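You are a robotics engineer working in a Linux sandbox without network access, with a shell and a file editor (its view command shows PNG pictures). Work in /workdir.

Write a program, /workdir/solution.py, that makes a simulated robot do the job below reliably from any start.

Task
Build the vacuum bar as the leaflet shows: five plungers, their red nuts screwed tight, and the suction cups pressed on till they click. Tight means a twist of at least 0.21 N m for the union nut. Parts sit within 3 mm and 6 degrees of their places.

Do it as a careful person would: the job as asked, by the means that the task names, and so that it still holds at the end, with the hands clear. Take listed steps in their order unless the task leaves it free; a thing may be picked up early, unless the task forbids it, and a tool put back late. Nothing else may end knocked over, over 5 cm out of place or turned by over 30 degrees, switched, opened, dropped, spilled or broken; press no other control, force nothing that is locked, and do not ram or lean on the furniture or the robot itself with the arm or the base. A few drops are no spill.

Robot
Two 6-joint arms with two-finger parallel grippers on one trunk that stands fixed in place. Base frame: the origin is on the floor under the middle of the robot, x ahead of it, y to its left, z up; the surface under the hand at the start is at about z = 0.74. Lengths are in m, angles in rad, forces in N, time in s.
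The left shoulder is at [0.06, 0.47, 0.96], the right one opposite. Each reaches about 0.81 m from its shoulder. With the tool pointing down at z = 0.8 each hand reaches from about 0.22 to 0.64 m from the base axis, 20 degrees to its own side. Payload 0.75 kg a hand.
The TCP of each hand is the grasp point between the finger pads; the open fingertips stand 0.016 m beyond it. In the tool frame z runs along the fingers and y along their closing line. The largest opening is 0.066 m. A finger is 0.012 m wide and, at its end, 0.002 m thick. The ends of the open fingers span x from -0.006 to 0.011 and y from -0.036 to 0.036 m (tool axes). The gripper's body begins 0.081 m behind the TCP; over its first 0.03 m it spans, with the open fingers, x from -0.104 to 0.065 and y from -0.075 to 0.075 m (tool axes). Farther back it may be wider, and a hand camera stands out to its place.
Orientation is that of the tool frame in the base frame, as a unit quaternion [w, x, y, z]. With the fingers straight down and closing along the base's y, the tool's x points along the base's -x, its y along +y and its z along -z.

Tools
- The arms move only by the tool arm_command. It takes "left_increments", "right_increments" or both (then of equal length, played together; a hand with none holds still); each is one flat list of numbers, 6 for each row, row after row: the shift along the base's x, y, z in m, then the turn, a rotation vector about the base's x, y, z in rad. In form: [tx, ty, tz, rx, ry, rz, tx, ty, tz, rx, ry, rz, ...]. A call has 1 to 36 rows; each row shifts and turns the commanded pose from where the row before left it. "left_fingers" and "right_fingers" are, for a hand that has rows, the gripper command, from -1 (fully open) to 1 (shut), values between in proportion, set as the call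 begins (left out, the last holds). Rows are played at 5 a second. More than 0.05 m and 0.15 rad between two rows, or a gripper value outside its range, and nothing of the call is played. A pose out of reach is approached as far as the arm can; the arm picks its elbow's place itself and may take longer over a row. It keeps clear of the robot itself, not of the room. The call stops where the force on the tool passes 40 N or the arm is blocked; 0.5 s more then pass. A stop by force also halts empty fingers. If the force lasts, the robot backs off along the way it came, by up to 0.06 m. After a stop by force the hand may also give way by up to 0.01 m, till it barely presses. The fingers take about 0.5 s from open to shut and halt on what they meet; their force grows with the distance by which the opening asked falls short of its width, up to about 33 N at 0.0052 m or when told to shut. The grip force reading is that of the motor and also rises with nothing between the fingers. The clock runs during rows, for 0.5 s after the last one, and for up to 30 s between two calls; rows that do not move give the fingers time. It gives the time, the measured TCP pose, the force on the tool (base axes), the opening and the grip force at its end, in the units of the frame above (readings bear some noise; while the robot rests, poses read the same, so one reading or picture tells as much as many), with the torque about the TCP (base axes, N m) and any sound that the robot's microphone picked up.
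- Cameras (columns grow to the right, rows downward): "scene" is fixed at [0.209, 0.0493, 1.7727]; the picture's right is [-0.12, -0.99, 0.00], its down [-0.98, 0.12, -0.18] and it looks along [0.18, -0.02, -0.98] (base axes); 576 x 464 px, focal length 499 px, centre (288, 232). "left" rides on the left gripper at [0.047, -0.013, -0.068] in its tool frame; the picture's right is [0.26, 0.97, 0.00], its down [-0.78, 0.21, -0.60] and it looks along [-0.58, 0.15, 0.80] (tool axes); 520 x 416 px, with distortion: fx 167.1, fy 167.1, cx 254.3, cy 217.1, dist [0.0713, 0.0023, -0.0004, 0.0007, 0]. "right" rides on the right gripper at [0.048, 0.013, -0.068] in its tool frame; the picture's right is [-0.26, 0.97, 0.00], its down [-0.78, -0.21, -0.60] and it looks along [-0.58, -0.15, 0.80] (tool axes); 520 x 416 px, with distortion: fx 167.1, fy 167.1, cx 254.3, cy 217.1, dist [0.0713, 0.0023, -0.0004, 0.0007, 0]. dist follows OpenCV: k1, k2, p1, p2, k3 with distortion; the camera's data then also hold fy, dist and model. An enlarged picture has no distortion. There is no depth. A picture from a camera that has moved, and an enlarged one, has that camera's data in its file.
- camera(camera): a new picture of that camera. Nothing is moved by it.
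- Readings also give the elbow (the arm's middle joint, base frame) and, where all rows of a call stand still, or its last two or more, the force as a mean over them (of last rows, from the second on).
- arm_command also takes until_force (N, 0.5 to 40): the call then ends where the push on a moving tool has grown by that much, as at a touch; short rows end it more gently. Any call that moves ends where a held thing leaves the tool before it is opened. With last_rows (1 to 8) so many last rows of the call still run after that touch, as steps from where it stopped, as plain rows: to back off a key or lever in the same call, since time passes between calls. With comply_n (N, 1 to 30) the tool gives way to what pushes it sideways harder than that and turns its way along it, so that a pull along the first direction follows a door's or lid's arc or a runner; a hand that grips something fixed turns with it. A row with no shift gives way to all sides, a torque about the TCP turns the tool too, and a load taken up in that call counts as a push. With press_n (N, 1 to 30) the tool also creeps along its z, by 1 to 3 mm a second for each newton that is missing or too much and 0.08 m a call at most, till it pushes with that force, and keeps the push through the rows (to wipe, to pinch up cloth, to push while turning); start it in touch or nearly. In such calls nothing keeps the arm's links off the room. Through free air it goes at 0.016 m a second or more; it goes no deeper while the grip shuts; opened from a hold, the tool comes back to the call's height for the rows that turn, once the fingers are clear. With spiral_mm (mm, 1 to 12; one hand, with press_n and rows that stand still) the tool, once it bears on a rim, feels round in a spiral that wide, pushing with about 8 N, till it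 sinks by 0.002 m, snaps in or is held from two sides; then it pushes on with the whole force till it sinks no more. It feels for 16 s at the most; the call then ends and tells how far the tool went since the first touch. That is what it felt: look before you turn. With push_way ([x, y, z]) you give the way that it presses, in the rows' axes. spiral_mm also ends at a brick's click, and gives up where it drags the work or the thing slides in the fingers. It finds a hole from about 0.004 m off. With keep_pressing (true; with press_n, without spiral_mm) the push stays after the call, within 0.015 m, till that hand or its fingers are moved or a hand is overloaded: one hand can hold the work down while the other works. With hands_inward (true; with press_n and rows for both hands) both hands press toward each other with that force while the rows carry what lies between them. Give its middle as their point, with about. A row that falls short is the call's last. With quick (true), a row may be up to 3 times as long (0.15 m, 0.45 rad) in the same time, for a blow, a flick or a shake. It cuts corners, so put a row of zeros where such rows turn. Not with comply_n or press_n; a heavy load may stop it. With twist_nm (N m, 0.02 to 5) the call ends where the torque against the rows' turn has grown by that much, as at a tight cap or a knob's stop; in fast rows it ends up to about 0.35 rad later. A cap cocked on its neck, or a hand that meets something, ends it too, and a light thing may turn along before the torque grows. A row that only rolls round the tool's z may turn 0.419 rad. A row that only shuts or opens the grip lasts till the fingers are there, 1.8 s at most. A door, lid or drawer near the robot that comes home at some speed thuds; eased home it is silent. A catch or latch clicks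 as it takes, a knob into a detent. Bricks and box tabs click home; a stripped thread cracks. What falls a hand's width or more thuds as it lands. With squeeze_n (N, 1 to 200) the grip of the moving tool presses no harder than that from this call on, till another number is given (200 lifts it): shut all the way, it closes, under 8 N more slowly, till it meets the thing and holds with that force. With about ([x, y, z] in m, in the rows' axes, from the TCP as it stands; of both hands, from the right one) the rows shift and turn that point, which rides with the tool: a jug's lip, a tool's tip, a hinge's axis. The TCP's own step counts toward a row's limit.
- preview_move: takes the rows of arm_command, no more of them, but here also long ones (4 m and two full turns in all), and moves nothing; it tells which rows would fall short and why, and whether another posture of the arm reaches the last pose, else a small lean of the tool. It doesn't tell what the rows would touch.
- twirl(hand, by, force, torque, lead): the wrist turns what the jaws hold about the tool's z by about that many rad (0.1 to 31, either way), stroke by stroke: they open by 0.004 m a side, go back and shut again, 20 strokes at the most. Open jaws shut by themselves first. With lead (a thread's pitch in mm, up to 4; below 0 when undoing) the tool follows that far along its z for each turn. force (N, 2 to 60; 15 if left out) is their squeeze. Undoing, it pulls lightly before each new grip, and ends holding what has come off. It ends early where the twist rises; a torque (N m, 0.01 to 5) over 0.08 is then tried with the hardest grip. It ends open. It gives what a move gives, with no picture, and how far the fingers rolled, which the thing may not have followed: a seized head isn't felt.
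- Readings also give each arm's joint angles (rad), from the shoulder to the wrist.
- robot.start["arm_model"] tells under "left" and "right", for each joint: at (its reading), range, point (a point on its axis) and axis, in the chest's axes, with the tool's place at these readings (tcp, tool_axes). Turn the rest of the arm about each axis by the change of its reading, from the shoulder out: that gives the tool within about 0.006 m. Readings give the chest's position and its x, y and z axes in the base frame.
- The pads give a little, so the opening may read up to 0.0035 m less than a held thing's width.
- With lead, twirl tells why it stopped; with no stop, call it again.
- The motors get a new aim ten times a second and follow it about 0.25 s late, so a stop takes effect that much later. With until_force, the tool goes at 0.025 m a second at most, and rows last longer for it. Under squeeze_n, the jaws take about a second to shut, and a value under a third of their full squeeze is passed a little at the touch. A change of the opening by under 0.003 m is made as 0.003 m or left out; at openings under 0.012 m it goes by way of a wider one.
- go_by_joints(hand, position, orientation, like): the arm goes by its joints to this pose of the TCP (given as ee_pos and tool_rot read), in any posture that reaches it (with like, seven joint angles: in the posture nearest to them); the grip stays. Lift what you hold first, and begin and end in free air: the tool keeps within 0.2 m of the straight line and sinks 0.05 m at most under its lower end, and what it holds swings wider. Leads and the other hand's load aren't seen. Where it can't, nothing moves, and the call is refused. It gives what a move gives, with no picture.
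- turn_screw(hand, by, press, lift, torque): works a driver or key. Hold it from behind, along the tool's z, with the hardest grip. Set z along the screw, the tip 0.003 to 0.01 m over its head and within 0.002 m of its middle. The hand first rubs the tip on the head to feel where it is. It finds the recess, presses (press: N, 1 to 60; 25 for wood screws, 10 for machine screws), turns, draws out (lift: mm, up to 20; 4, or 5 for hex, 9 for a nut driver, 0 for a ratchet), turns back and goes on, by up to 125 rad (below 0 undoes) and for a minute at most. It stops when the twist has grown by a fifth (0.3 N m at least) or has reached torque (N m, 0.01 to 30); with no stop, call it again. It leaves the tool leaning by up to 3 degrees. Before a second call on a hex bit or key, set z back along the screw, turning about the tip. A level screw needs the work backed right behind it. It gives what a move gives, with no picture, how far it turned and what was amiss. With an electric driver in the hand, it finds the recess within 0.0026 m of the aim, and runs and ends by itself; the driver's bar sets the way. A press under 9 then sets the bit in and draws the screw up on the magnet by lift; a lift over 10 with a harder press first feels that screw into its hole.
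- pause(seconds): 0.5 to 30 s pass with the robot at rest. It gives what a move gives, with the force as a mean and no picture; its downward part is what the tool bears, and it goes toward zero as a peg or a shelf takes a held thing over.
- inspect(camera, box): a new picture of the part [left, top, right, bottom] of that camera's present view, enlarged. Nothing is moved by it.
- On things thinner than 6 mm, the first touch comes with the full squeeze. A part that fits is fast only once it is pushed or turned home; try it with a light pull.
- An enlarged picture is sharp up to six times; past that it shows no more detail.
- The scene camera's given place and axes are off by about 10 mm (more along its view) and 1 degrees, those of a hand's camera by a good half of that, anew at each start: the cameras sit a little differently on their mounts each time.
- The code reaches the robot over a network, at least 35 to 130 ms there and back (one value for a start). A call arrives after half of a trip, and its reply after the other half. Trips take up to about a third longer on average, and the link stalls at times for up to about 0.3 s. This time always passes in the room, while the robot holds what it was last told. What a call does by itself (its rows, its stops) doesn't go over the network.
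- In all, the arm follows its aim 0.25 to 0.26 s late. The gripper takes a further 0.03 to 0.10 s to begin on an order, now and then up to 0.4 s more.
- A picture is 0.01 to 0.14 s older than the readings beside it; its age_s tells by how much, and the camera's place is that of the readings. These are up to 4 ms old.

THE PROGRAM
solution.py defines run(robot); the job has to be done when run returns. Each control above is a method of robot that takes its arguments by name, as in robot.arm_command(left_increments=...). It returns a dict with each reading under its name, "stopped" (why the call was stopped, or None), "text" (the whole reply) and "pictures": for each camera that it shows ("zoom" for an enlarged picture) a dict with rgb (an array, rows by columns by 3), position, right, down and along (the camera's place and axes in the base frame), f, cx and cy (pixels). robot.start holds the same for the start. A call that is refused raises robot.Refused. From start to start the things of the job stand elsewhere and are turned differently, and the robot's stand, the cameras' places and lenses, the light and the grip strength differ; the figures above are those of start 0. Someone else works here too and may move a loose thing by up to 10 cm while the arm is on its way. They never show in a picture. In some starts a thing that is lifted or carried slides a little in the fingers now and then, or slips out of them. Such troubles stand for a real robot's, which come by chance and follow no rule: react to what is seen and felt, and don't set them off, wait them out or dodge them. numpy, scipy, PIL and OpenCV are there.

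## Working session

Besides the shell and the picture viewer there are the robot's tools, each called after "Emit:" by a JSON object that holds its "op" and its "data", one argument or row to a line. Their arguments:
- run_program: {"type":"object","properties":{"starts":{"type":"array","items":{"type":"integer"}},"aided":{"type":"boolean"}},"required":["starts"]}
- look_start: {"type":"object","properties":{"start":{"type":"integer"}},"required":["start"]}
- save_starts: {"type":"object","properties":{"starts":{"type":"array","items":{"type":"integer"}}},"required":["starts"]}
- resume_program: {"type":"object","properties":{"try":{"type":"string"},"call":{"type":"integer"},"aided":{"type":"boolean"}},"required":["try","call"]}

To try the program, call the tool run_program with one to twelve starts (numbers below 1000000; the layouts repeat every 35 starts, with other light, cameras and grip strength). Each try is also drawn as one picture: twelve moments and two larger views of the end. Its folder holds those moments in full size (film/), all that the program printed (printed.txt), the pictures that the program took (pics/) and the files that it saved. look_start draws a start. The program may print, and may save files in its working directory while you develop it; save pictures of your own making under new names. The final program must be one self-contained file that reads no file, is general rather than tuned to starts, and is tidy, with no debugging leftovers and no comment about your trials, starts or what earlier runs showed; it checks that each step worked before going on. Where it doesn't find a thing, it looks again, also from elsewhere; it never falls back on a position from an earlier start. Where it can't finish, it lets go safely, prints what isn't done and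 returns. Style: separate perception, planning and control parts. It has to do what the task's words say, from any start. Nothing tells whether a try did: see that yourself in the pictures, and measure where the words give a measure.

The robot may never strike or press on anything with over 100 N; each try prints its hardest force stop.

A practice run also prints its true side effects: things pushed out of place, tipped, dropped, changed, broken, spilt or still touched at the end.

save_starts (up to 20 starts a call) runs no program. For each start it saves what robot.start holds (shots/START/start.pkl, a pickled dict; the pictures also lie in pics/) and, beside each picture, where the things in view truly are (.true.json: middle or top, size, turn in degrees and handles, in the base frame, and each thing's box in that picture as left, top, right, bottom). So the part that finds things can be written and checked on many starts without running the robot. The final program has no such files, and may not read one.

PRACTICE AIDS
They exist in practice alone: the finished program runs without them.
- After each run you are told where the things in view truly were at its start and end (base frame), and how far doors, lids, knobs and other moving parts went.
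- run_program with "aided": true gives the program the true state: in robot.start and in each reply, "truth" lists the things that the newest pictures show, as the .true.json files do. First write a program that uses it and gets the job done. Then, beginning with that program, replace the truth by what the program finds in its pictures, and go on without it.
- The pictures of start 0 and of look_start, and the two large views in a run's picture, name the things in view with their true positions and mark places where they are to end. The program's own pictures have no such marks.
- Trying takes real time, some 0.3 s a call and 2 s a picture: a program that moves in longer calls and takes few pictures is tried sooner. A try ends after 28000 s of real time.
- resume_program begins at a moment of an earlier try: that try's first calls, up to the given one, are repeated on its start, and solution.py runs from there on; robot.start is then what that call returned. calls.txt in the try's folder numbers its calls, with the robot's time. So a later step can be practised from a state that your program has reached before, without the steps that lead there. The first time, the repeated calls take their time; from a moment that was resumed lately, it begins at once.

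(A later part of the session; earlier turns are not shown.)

```bash
cd /workdir && ls src && wc -l src/*.py
```

```text
a_base.py
b_view.py
c_shapes.py
d_dims.py
e_fit.py
f_detect.py
g_arm.py
h_world.py
i_eye.py
k_plan.py
m_control.py
p_skills.py
z_job.py
   149 src/a_base.py
    70 src/b_view.py
   137 src/c_shapes.py
    31 src/d_dims.py
   205 src/e_fit.py
   111 src/f_detect.py
    80 src/g_arm.py
   248 src/h_world.py
   247 src/i_eye.py
   314 src/k_plan.py
   163 src/m_control.py
   385 src/p_skills.py
   151 src/z_job.py
  2291 total
```

```bash
cd /workdir && cat src/p_skills.py
```

```text
# ======================================================================
# Control: the skills of one hand
# ======================================================================

class Worker:
    """One hand with its camera. Each skill checks its outcome, and raises Mishap if it failed."""
    FREE_TURN = 18.4  # radians: a little less than a nut turns before it bears on its seat
    ON_THREAD = NUT.home + 9 * MM  # a nut above this level is caught on the plunger
    SNUG, TIGHT = 0.15, 0.38  # N m as read, which includes the joint's friction
    CUP_SQUEEZE = 12  # newtons, which leave a cup nearly round
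    ON_TIP = CUP.home + 6.3 * MM  # the level at which a cup rests on a plunger before it is pressed
    CUP_ON = CUP.home + 2.5 * MM  # a cup below this level has snapped on

    def __init__(self, robot, world, planner, name):
        self.world, self.planner, self.name = world, planner, name
        self.hand = Hand(robot, world, name)
        self.eye = Eye(robot, world, self.hand)
        self.side = self.hand.arm.side
        self.parked = False

    # ---- getting about

    def travel(self, goal, down=True, **options):
        """Goes up, across, and then, unless told not to, down to a pose."""
        hand, start = self.hand, self.hand.pose
        self.parked = False
        step = start.step_to(goal)
        if down and length(step[:2]) < 0.02 and length(step[3:]) < 0.1:
            hand.move(goal, **options)
            return
        route = self.planner.route(self.name, start, goal, hand.held)
        path = hand.line(start, hand.arm.pose(route[0])) + list(route[1:])
        hand.play(path + hand.line(hand.arm.pose(route[-1]), goal) * down, rest=1, **options)

    def rise(self):
        self.travel(self.hand.pose, down=False)

    def park(self):
        if not self.parked:
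            self.travel(Pose([0.3, self.side * 0.52, 1.05], pointing(0, 0.2)))
            self.parked = True

    def view_pose(self, x, y, azimuth, tilt, distance):
        """The pose that points at a spot of the table; y and the azimuth count toward the hand's own side."""
        R = pointing(self.side * azimuth * DEG, tilt * DEG)
        return self.hand.arm.within_reach(Pose([x, self.side * y, TABLE_Z] - distance * R[:, 2], R))

    def look_from(self, pose):
        self.travel(pose)
        if not self.eye.calibrated:
            self.eye.calibrate()
        self.eye.scan()

    # ---- taking and setting down

    def confirm(self, part):
        """Measures a loose part if it should show, and forgets it if it isn't there."""
        if self.eye.shows(part) and not self.eye.sight(part):
            self.world.loose.remove(part)
            raise Mishap(f"a {part.shape.name} isn't where it was")

    def seize(self, thing):
        """Shuts the fingers on a thing that is between them."""
        hand, shape = self.hand, thing.shape
        hand.grip(0, rest=6 if shape is CUP else 3, squeeze_n=self.CUP_SQUEEZE if shape is CUP else 200)
        if not -10 * MM < hand.gap - shape.grip_width < 2 * MM:
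            self.world.unsettle(thing, 10 * MM)
            raise Mishap(f"the fingers missed a {shape.name}")

    def pick(self, part, lean):
        world, hand, shape = self.world, self.hand, part.shape

        def goal(height=0.0):
            pose = hold_pose(grasp_of(shape, lean), world.body(part), closing)
            return above_table(pose, world.table_z).shifted(height * UP)

        closing = self.planner.closing(self.name, part, lean)
        self.travel(goal(), down=False, gap=shape.grip_width + FINGER_ROOM)
        self.eye.scan()
        self.confirm(part)
        closing = self.planner.closing(self.name, part, lean)
        self.travel(goal(16 * MM))
        self.confirm(part)
        hand.settle(goal(), 2 * MM)
        self.seize(part)
        hand.held = world.body(part).seen_from(hand.pose)
        world.loose.remove(part)
        self.rise()
        self.check_held()

    def holding(self):
        return self.hand.held is not None and self.hand.gap > self.hand.held.shape.grip_width / 2

    def check_grip(self):
        if not self.holding():
            raise Mishap(f"a {self.hand.held.shape.name} slipped out")

    def check_held(self):
        self.check_grip()
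        self.eye.sight_held()

    def release(self):
        """Takes the load off the arm, and opens the fingers."""
        hand = self.hand
        hand.relax()
        hand.grip(min(hand.gap + FINGER_ROOM + 2 * MM, MAX_GAP), squeeze_n=200)
        hand.held = None

    def set_down(self, rest):
        """Leaves the held part on the table as a given body."""
        hand = self.hand

        def goal(height):
            return above_table(hold_pose(hand.held, rest, closing), self.world.table_z).shifted(height * UP)

        closing = self.planner.closing(self.name, rest, lean_of(hand.held))
        self.travel(goal(15 * MM))
        self.check_held()
        hand.move(goal(-1.5 * MM), 4 * MM, push=0)
        left = hand.held.placed_by(hand.pose)
        self.release()
        part = self.world.add_part(Body(rest.shape, np.r_[left.foot[:2], rest.foot[2]], rest.axis), 3 * MM)
        self.rise()
        self.confirm(part)

    # ---- fitting

    def level(self, stack):
        """How high the held part's foot is above the bar."""
        return self.hand.pose.out(self.hand.held.foot)[2] - self.world.body(stack).foot[2]

    def fitting_pose(self, stack, closing, level):
        """The pose that has the held part on a stack's axis, its foot at a level."""
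        held = self.hand.held
        return hold_pose(held, self.world.body(stack.bearing(held.shape, level)), closing)

    def line_up(self, stack, goal):
        """Brings the held part down to just above a stack, correcting by what the camera sees. False if it is off."""
        top, seen = stack.shape.height, False
        for height in (13 * MM, 4 * MM):
            self.hand.move(goal(top + height), 0.01)
            self.check_grip()
            seen |= self.eye.sight_both(stack)
        if not seen:
            raise Mishap("lost sight of the socket")
        return self.hand.miss(goal(top), self.hand.held.foot) < 2.5 * MM

    def fit(self, stack):
        """Puts the held part on a stack."""
        fitting = stack.bearing(self.hand.held.shape)
        for _ in range(2):
            closing = self.planner.closing(self.name, fitting, lean_of(self.hand.held))
            goal = functools.partial(self.fitting_pose, stack, closing)
            self.travel(goal(stack.shape.height + 45 * MM))
            self.check_grip()
            if self.eye.sight_both(stack):
                break
            self.eye.scan()
        else:
            raise Mishap("the bar isn't where it was")
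        lower = {PLUNGER: self.lower_plunger, NUT: self.lower_nut, CUP: self.lower_cup}[fitting.shape]
        for _ in range(6):
            if self.line_up(stack, goal):
                entered = lower(fitting, goal)
                self.world.unsettle(stack, 1 * MM)
                if entered:
                    self.leave(fitting)
                    return
        raise Mishap(f"a {fitting.shape.name} wouldn't go on")

    def leave(self, fitting):
        """Lets go of a part on its stack, and looks how it sits."""
        self.check_grip()
        fitting.stack.parts.append(fitting)
        self.hand.held = None
        if fitting.shape is CUP:
            self.straighten(fitting)
        self.release()
        self.check_top(fitting.stack)
        self.rise()

    def lower_plunger(self, fitting, goal):
        stack = fitting.stack
        self.hand.move(goal(SOCKET.height - 8 * MM), 3 * MM, push=0)
        if self.level(stack) > SOCKET.height - 4 * MM:
            return False
        self.hand.move(goal(PLUNGER.home), 5 * MM, push=1)
        return self.level(stack) < PLUNGER.home + 5 * MM

    def lower_nut(self, fitting, goal):
        """Passes the plunger's tip, centres the nut once more for the sleeve, and goes on down to the thread."""
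        hand, stack, top = self.hand, fitting.stack, fitting.stack.shape.height
        hand.move(goal(top - 13 * MM), 5 * MM, push=0)
        if self.level(stack) > top - 10.5 * MM:
            return False
        self.eye.sight_both(stack)
        hand.move(goal(top - 26 * MM), 3 * MM, push=0)
        if self.level(stack) > top - 22 * MM:
            return False
        fitting.level = NUT.home + 4.5 * MM
        hand.move(goal(fitting.level), 6 * MM, push=0)
        return self.level(stack) < fitting.level + 4 * MM

    def lower_cup(self, fitting, goal):
        """Sets the cup on the plunger's tip, stands it upright there, and presses it home."""
        hand = self.hand
        hand.move(goal(self.ON_TIP - 1.5 * MM), 2 * MM, push=0)
        hand.move(goal(self.ON_TIP), rest=1, push=3, gap=0, squeeze_n=200)
        if self.stand_cup(fitting.stack) and self.press_cup(fitting.stack):
            return True
        hand.relax()
        hand.grip(0, squeeze_n=self.CUP_SQUEEZE)
        return False

    def cup_on_tip(self, stack):
        """Looks whether the held cup's foot is round the plunger's tip, or else right over it."""
        self.check_grip()
        self.eye.sight_both(stack)
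        aside = self.hand.pose.out(self.hand.held.foot) - self.world.body(stack).foot
        return length(aside[:2]) < (2.5 if aside[2] < stack.shape.height - MM else 1.1) * MM

    def turn_upright(self, cup, push):
        """Turns the hand about the foot of a cup that is between its fingers, so as to stand the cup upright."""
        hand = self.hand
        hand.play([hand.arm.angles(hand.pose.turned(rotvec(rot_between(cup.axis, UP)), cup.foot))], push=push)

    def stand_cup(self, stack):
        """Gets the held cup to stand upright on the plunger's tip. False if it is beside the tip or on its end."""
        for _ in range(4):
            if not self.cup_on_tip(stack):
                return False
            cup = self.hand.held.placed_by(self.hand.pose)
            if angle_between(cup.axis, UP) < 3 * DEG:
                break
            self.turn_upright(cup, push=4)
        return True

    def press_cup(self, stack):
        """Pushes straight down, harder step by step, till the cup snaps home."""
        hand = self.hand
        home = hand.pose.shifted((CUP.home - self.level(stack)) * UP)
        for force in range(6, 28, 3):
            with contextlib.suppress(Mishap):
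                hand.move(home, push=force)
            if hand.heard("snap", "click"):
                hand.move(home, push=0)
                return True
            if hand.reply["stopped"] or hand.miss(home) > 4 * MM or self.level(stack) < CUP.home - 4 * MM:
                break
        hand.relax()
        return self.cup_on_tip(stack) and self.level(stack) < self.CUP_ON

    def straighten(self, cup):
        """Stands a gripped cup upright: once it is on, it keeps any lean that the fingers give it."""
        cup.straightenings += 1
        for _ in range(3):
            if not self.eye.sight_top(cup.stack, self.ON_TIP) or cup.tilt < 2 * DEG:
                break
            self.turn_upright(self.world.body(cup), push=0)

    def sight_top(self, stack):
        """Looks at the part that tops a stack, and notes whether it is home. False if it isn't seen."""
        top = stack.parts[-1]
        if top.shape is PLUNGER:
            top.fast = self.eye.sight(stack)
            return top.fast
        if not self.eye.sight_top(stack, self.ON_THREAD if top.turned else PLUNGER.height):
            return False
        if top.shape is CUP:
            top.fast = top.level < self.CUP_ON and top.tilt < (4, 4, 4, 5, 5, 90)[min(top.straightenings, 5)] * DEG
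        return True

    def check_top(self, stack):
        """Makes sure of the part that tops a stack. If the stack shows without it, it is struck out."""
        for again in (False, True):
            if again:
                self.hand.move(self.hand.pose.shifted(45 * MM * UP))
                self.eye.scan()
            if self.sight_top(stack):
                return
        top = stack.parts.pop()
        if top.turned or top.fast or not self.eye.sight(stack):
            stack.parts.append(top)
        raise Mishap(f"a {top.shape.name} isn't seen on its socket")

    def refit(self, fitting, lean):
        """Takes hold of a part that doesn't sit right on its stack, and fits it again."""
        hand, stack, shape = self.hand, fitting.stack, fitting.shape

        def goal(height=0.0):
            return hold_pose(grasp_of(shape, lean), self.world.body(fitting), closing).shifted(height * UP)

        closing = self.planner.closing(self.name, fitting, lean)
        self.travel(goal(12 * MM), gap=shape.grip_width + FINGER_ROOM)
        self.check_top(stack)
        if fitting.fast or shape is NUT and fitting.level < self.ON_THREAD:
            return
        hand.settle(goal(), 1.5 * MM)
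        self.seize(fitting)
        hand.held = self.world.body(stack.parts.pop()).seen_from(hand.pose)
        if shape is CUP and fitting.level < self.CUP_ON:
            hand.grip(0, rest=2, squeeze_n=200)
            self.leave(fitting)
        elif shape is CUP and self.lower_cup(fitting, functools.partial(self.fitting_pose, stack, closing)):
            self.leave(fitting)
        else:
            self.fit(stack)

    # ---- screwing

    def tighten(self, nut, grasp, closings):
        """Screws a nut down, stroke by stroke, till it is tight."""
        hand, stack, gap = self.hand, nut.stack, NUT.grip_width + FINGER_ROOM - 2 * MM
        (first, last), upright = closings, abs(lean_of(grasp)) < DEG

        def goal(closing):
            return hold_pose(grasp, self.world.body(nut), closing)

        self.travel(goal(first).shifted(12 * MM * UP), gap=gap)
        while not nut.fast:
            self.check_top(stack)
            if nut.level > self.ON_THREAD or nut.turned > 2 * self.FREE_TURN:
                nut.turned = 0.0
                raise Mishap("a nut doesn't go down its thread")
            hand.settle(goal(first), 1.5 * MM)
            self.seize(nut)
            nut.fast = self.stroke(nut, first - last, upright)
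            hand.relax()
            hand.grip(gap)
            self.world.unsettle(stack, 2 * MM)
            self.check_top(stack)
            if not nut.fast:
                closing = (first + last) / 2 + wrap(azimuth_of(hand.pose.R[:, 1]) - (first + last) / 2)
                hand.settle(goal(closing), 2.5 * MM)
                self.turn(nut, closing - first, upright)
        nut.level = NUT.home
        self.rise()

    def turn(self, nut, angle, upright, gripping=False):
        """Turns the hand clockwise about a nut. False if the twist stopped it."""
        if upright:
            return self.hand.roll(angle, **({"twist_nm": 0.4} if gripping and angle > 0.5 else {}))
        return self.hand.swivel(self.world.body(nut).foot, angle, push=0 if gripping else None)

    def stroke(self, nut, arc, upright):
        """Turns the gripped nut by up to an arc: briskly while it is free, then step by step. True once it is tight.

        It is tight when the twist is high, or when the fingers at their hardest grip are forced apart by its corners.
        A leaning hand feels the twist less well, and so has to feel more of it.
        """
        hand = self.hand
        hand.relax()
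        twist, narrowest = 0.0, hand.gap
        while arc > 0.03:
            small = (0.07 if twist > self.SNUG else 0.3) if upright else 0.15
            step = min(max(self.FREE_TURN - nut.turned, small), arc)
            if not self.turn(nut, step, upright, gripping=True):
                nut.turned = max(nut.turned, self.FREE_TURN)
                return False
            arc, nut.turned = arc - step, nut.turned + step
            felt, twist, narrowest = (twist + hand.twist) / 2, hand.twist, min(narrowest, hand.gap)
            slipping = hand.gap > narrowest + 0.45 * MM
            if nut.turned > self.FREE_TURN and (slipping or felt > self.TIGHT + 0.15 * (not upright)):
                return True
        return False

    # ---- after a mishap

    def get_clear(self):
        """Lets go of anything that is fixed, and lifts the hand."""
        if not self.holding():
            self.hand.held = None
            if self.hand.gap < NUT.grip_width + 3 * MM and not self.parked:
                self.release()
        if not self.parked:
            self.rise()

    def look_on(self, stack):
        """Looks whether a lost part has fallen on a stack."""
        if stack.wanted and self.eye.shows(stack):
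            stack.parts.append(stack.bearing(stack.wanted))
            if not self.sight_top(stack):
                stack.parts.pop()
```

```bash
cd /workdir && cat src/m_control.py src/z_job.py src/d_dims.py
```

```text
# ======================================================================
# Control: one arm
# ======================================================================

class Hand:
    """Moves one arm. The poses that it takes and tells are true ones, as the world has them.

    The soft joints trail the pose that they are told, the aim: they sag under the arm's weight,
    and friction holds each one back till the aim leads it by a certain angle. The hand allows for both.
    """
    SAG = np.array([0, -2.7, -1.6, -5.2, -3.9, 0]) * 1e-3  # radians for each N m of load
    FRICTION = np.array([1.9, 16, 4.8, 1.5, 2.8, 1.4]) * 1e-3  # the lead at which a joint follows
    ROWS_PER_CALL = 36

    def __init__(self, robot, world, name):
        self.robot, self.world, self.name = robot, world, name
        self.arm = world.arms[name]
        self.reply = robot.start
        self.held = None  # the body in the fingers, in the tool's frame
        self.guess_aim()

    # ---- readings

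    def reading(self, key):
        return np.array(self.reply[f"{self.name}_{key}"])

    @property
    def angles(self):
        return self.reading("joint angles")[Arm.JOINTS] * self.arm.mirror

    @property
    def motors(self):
        """The joint readings, less their rounding as far as the camera has shown it."""
        return self.angles + self.world.rounding(self.name)

    @property
    def gap(self):
        return float(self.reading("finger_gap"))

    @property
    def pose(self):
        return self.world.tool(self.name, self.angles)

    @property
    def camera(self):
        return self.world.camera(self.name, self.angles)

    @property
    def twist(self):
        """The torque with which the fingers turn something clockwise about the upright."""
        fingers = self.pose.R[:, 2]
        return float(self.reading("wrist_torque") @ fingers / fingers[2])

    def heard(self, *sounds):
        return any(sound in str(self.reply.get("heard", "")) for sound in sounds)

    def miss(self, pose, point=PINCH):
        """How far to the side a point of the tool is from where a pose would have it."""
        return length((pose.out(point) - self.pose.out(point))[:2])

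    # ---- the aim

    def aim_for(self, motors):
        """The aim that brings the motors to some angles."""
        return self.arm.within_reach(self.arm.pose(motors + self.SAG * self.arm.load(motors) + self.lead), 4 * MM)

    def guess_aim(self):
        """At the start and after a stop, the robot aims so as to stay where it is."""
        self.lead = self.FRICTION * [0, 0.5, 0, 0, 0, 0]
        self.aim = self.aim_for(self.angles)
        self.doubt = 4.0  # the variance of the aim, as a multiple of that of a move's outcome
        self.moved_freely = False

    def learn(self):
        """After a move through free air, corrects the idea of the aim by where the motors have got to."""
        if self.moved_freely:
            gain = self.doubt / (self.doubt + 1)
            self.aim, self.doubt = self.aim.toward(self.aim_for(self.motors), gain), gain
        self.moved_freely = False

    def command(self, rows, gap=None, **options):
        options[f"{self.name}_increments"] = [float(value) for value in np.ravel(rows)]
        if gap is not None:
            options[f"{self.name}_fingers"] = float(np.clip(1 - 2 * gap / MAX_GAP, -1, 1))
        before, self.reply = self.angles, self.robot.arm_command(**options)
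        self.world.note_move(self.name, self.angles - before)

    def send(self, rows, **options):
        """Plays rows. False if they ended early: at the twist that was asked for, or for want of reach."""
        rows = np.round(rows, 4)
        for first in range(0, len(rows), self.ROWS_PER_CALL):
            self.command(rows[first:first + self.ROWS_PER_CALL], **options)
            stopped = self.reply["stopped"]
            if stopped or "out of reach" in self.reply["text"]:
                self.guess_aim()
                if stopped and "torque grew" not in stopped:
                    raise Mishap(f"the {self.name} arm stopped: {stopped}")
                return False
        for row in rows:
            self.aim = Pose(self.aim.p + row[:3], rot(row[3:]) @ self.aim.R)
        return True

    # ---- moves

    def grip(self, gap, rest=3, **options):
        self.learn()
        self.send(np.zeros((rest, 6)), gap=gap, **options)

    def roll(self, angle, **options):
        """Turns the tool about its own axis, by the last joint alone."""
        self.learn()
        count = int(abs(angle) / 0.41) + 1
        return self.send([np.r_[0, 0, 0, self.aim.R[:, 2] * angle / count]] * count, **options)

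    def play(self, path, rest=0, push=None, **options):
        """Follows a path of true joint angles. With a push (newtons, downward) it is to touch something."""
        self.learn()
        steps = [self.motors] + [angles - self.world.bias(self.name, angles) for angles in path]
        strain = self.arm.strain(steps[-1], -(push or 0) * UP)
        aim, rows = self.aim, []
        for before, after in zip(steps, steps[1:]):
            self.lead = np.clip(self.lead + 8 * (after - before) + strain, -self.FRICTION, self.FRICTION)
            last, aim = aim, self.aim_for(after + strain)
            step = last.step_to(aim)
            count = int(max(length(step[:3]) / 0.049, length(step[3:]) / 0.149)) + 1
            rows += [step / count] * count
        self.doubt += 0.1 + min(length(steps[-1] - steps[0]), 0.6)
        done = self.send(rows + [np.zeros(6)] * rest, **options)
        self.moved_freely = done and push is None
        return done

    def relax(self):
        """Takes the load off the joints, where they are."""
        self.learn()
        self.lead = np.zeros(6)
        self.play([self.world.true_angles(self.name, self.angles)], push=0)

    def line(self, start, goal, pace=0.03):
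        """Joint angles along a straight way, at most `pace` apart, and closer toward the end."""
        step = start.step_to(goal)
        count = int(1.5 * max(length(step[:3]) / pace, length(step[3:]) / 0.11)) + 1
        shares = np.sin(np.linspace(0, np.pi / 2, count + 1)[1:])
        return [self.arm.angles(self.arm.within_reach(start.toward(goal, share))) for share in shares]

    def move(self, pose, pace=0.03, **options):
        """Goes straight up or down to a pose, making up for any small miss to the side at the outset."""
        start = pose.shifted((self.pose.p[2] - pose.p[2]) * UP)
        return self.play(self.line(start, pose, pace), **options)

    def swivel(self, centre, angle, **options):
        """Turns the tool clockwise about the upright through a point."""
        start = self.pose
        turns = np.linspace(0, -angle, int(abs(angle) / 0.125) + 2)[1:]
        return self.play([self.arm.angles(start.turned(turn * UP, centre)) for turn in turns], **options)

    def settle(self, pose, tolerance):
        """Goes to a pose that is near, in up to three goes."""
        for _ in range(3):
            if self.miss(pose) < tolerance and abs(self.pose.p[2] - pose.p[2]) < 1.5 * tolerance:
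                break
            self.move(pose, 0.01)


# ======================================================================
# The job
# ======================================================================

class Job:
    """Follows the leaflet: all plungers, then all nuts, then all cups."""
    # (x, y, azimuth, tilt, distance) for either hand: the first ones for the survey, the others for searching
    VIEWS = [(0.53, 0.1, 0, 25, 0.32), (0.36, 0.1, -30, 10, 0.25), (0.62, 0.12, -35, 30, 0.27),
             (0.6, 0.33, -60, 25, 0.25), (0.38, 0.35, 30, 10, 0.25)]
    SEARCH_VIEWS = [(0.55, 0.5, 0, 10, 0.24), (0.42, 0.5, -70, 15, 0.24), (0.28, 0.28, -50, 0, 0.24),
                    (0.45, 0.25, 60, 0, 0.24), (0.3, 0.0, -90, 15, 0.24), (0.5, -0.05, -50, 35, 0.26),
                    (0.68, 0.25, -20, 30, 0.26), (0.5, 0.42, 80, 10, 0.24)]
    MISHAPS_ALLOWED = 30

    def __init__(self, robot):
        self.world = World({name: Arm(robot.start, name) for name in HANDS})
        self.planner = Planner(self.world)
        self.workers = {name: Worker(robot, self.world, self.planner, name) for name in HANDS}
        self.setbacks = Mishap, robot.Refused
        self.survey = list(itertools.product(HANDS, self.VIEWS))  # the views that are still to be taken
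        self.target = None  # the fitting that the part in hand is to become

    def use(self, name):
        """The worker of that name, with the other one out of its way."""
        for worker in self.workers.values():
            if worker.name != name:
                worker.park()
        return self.workers[name]

    def search(self, found):
        """Looks from one place after another, the nearest first, till a test is passed."""
        for worker in sorted(self.workers.values(), key=lambda worker: worker.parked):
            views = [worker.view_pose(*view) for view in self.VIEWS + self.SEARCH_VIEWS]
            if not worker.parked and not found():
                worker.eye.scan()
            while views and not found():
                nearest = np.argmin([length(view.p - worker.hand.pose.p) for view in views])
                self.use(worker.name).look_from(views.pop(nearest))
        return found()

    def look_at(self, point):
        """Looks down on a point of the table with the nearer hand."""
        worker = self.use(HANDS[int(point[1] < 0)])
        outward = (point - worker.hand.arm.shoulder) * [1, worker.side, 0]
        tilt = np.interp(length(outward), [0.4, 0.7], [0, 35])
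        worker.look_from(worker.view_pose(point[0], worker.side * point[1], azimuth_of(outward) / DEG, tilt, 0.22))

    def step(self):
        """Does the next thing that is to be done. False if nothing is left."""
        world = self.world
        if self.survey:
            name, view = self.survey.pop(0)
            self.use(name).look_from(self.workers[name].view_pose(*view))
            return True
        if not self.search(lambda: world.bar_sure) and not world.bar_known:
            raise Unfinished("the bar isn't to be seen")
        for stack in world.stacks:
            if stack.parts and not stack.parts[-1].fast:
                self.secure(stack.parts[-1])
                return True
        for shape in ORDER:
            stacks = [stack for stack in world.stacks if stack.wanted is shape]
            if stacks:
                self.carry(shape, stacks)
                return True
        return False

    def secure(self, fitting):
        """Brings home a part that is on its stack."""
        if fitting.shape is NUT and fitting.level < Worker.ON_THREAD:
            name, grasp, closings = self.planner.strokes(fitting)
            self.use(name).tighten(fitting, grasp, closings)
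        else:
            name, lean = self.planner.regrasp(fitting)
            self.use(name).refit(fitting, lean)

    def carry(self, shape, stacks):
        if not self.search(lambda: not self.world.missing(shape)) and not self.world.parts(shape):
            raise Unfinished(f"a {shape.name} isn't to be seen")
        bare = not any(stack.parts for stack in self.world.stacks)
        move = bare and self.planner.early_move() or self.planner.next_move(shape, stacks)
        if not move:
            for body in [self.world.body(part) for part in self.world.parts(shape)]:
                self.look_at(body.foot)
            raise Mishap(f"no {shape.name} can be brought to a free socket")
        name, lean, part, target = move
        worker = self.use(name)
        worker.pick(part, lean)
        if isinstance(target, Fitting):
            self.target = target
            worker.fit(target.stack)
        else:
            worker.set_down(target)
        self.target = None

    def recover(self):
        """Gets both hands clear and empty."""
        for worker in self.workers.values():
            worker.get_clear()
            if worker.hand.held:
                worker.set_down(self.planner.nearest_rest(worker.name, worker.hand.held))
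            elif self.target and self.target.stack.wanted is self.target.shape and not worker.parked:
                worker.look_on(self.target.stack)
        self.target, self.world.bar_sure = None, False

    def build(self):
        """Works till all is done, getting over mishaps on the way."""
        mishaps, troubled = 0, False
        while True:
            try:
                if troubled:
                    self.recover()
                troubled = False
                if not self.step():
                    return
                self.planner.unrest /= 2
            except self.setbacks as mishap:
                mishaps, troubled = mishaps + 1, True
                if mishaps > self.MISHAPS_ALLOWED:
                    raise Unfinished(mishap) from mishap
                print("Going on after:", mishap)
                self.planner.unrest += 1

    def finish(self):
        """Sets down whatever is still held, and draws both hands back."""
        for _ in range(3):
            with contextlib.suppress(*self.setbacks):
                self.recover()
                for worker in self.workers.values():
                    worker.park()
                return

    def outcome(self):
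        """What is done and what isn't, in words."""
        good = [part.shape for stack in self.world.stacks for part in stack.parts if part.fast and part.tilt < 6 * DEG]
        lacking = [len(self.world.stacks) - good.count(shape) for shape in ORDER]
        if any(lacking):
            return "Not done: {} plungers aren't in, {} nuts aren't tight, {} cups aren't on straight.".format(*lacking)
        return "Done: all plungers are in, their nuts tight and their cups on."


def run(robot):
    job = Job(robot)
    try:
        job.build()
    except Unfinished as reason:
        print("Giving up:", reason)
    job.finish()
    print(job.outcome())
PLUNGER = Shape(
    "plunger",
    corners=[(0, 0), (5, 0), (5.95, 0.7), (5.95, 15.8), (9, 16.3), (9, 17.8), (8.3, 18.7), (5.45, 18.7), (5.45, 37.5),
             (6, 37.5), (6, 48.7), (5.2, 49.8), (3.85, 49.8), (3.85, 56.9), (3, 57.8), (0, 57.8)],
    rims=[(5.95, 0.7), (9, 16.3), (9, 17.8), (8.3, 18.7), (6, 37.5), (6, 48.7), (3.85, 49.8), (3.85, 56.9), (3, 57.8)],
    flanks=[(5.95, 0.7, 5.95, 15.8), (6, 37.5, 6, 48.7), (3.85, 49.8, 3.85, 56.9)],
    mark=42, paint=("brass", 2, 54), lying=(95.6, 10.6), waist=(43, 12), home=1.9)
NUT = Shape(
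    "nut",
    corners=[(10, 0), (14.8, 0), (14.8, 13.7), (6.35, 13.7), (6.35, 9.7), (10, 9.7)],
    rims=[(10, 0), (14.8, 0), (14.8, 13.7), (6.35, 13.7), (6.35, 9.7)],
    flanks=[(14.8, 0, 14.8, 13.7)],
    mark=12, paint=("red", 11, 7), lying=(90, 14.7), waist=(7, 29.4), home=12, slack=0.7)
CUP = Shape(
    "cup",
    corners=[(0, 0), (8.9, 0), (8.9, 10.6), (12.85, 12.6), (9.4, 15.1), (12.85, 17.6), (9.1, 19.8), (14.95, 24.7),
             (14.3, 24.8), (3.7, 21.2), (0, 21.2)],
    rims=[(8.9, 0), (12.85, 12.6), (12.85, 17.6), (14.95, 24.7), (3.7, 21.2)],
    flanks=[(8.9, 0, 8.9, 10.6), (9.1, 19.8, 14.95, 24.7)],
    mark=20, paint=("blue", 9, 15), lying=(78, 9.5), waist=(14, 30), home=51.5)
SOCKET = Shape(
    "socket",
    corners=[(6.35, 0), (9.6, 0), (9.6, 9.3), (9.8, 9.3), (9.6, 18), (6.35, 18)],
    rims=[(9.6, 0), (9.8, 9.3), (9.6, 18), (6.35, 18)],
    flanks=[(9.6, 0, 9.6, 9.3), (9.8, 9.3, 9.8, 17)], mark=16)
ORDER = (PLUNGER, NUT, CUP)  # as they go on a socket

BAR_TOP = 48 * MM  # above the table
SOCKET_PITCH = 70 * MM
```

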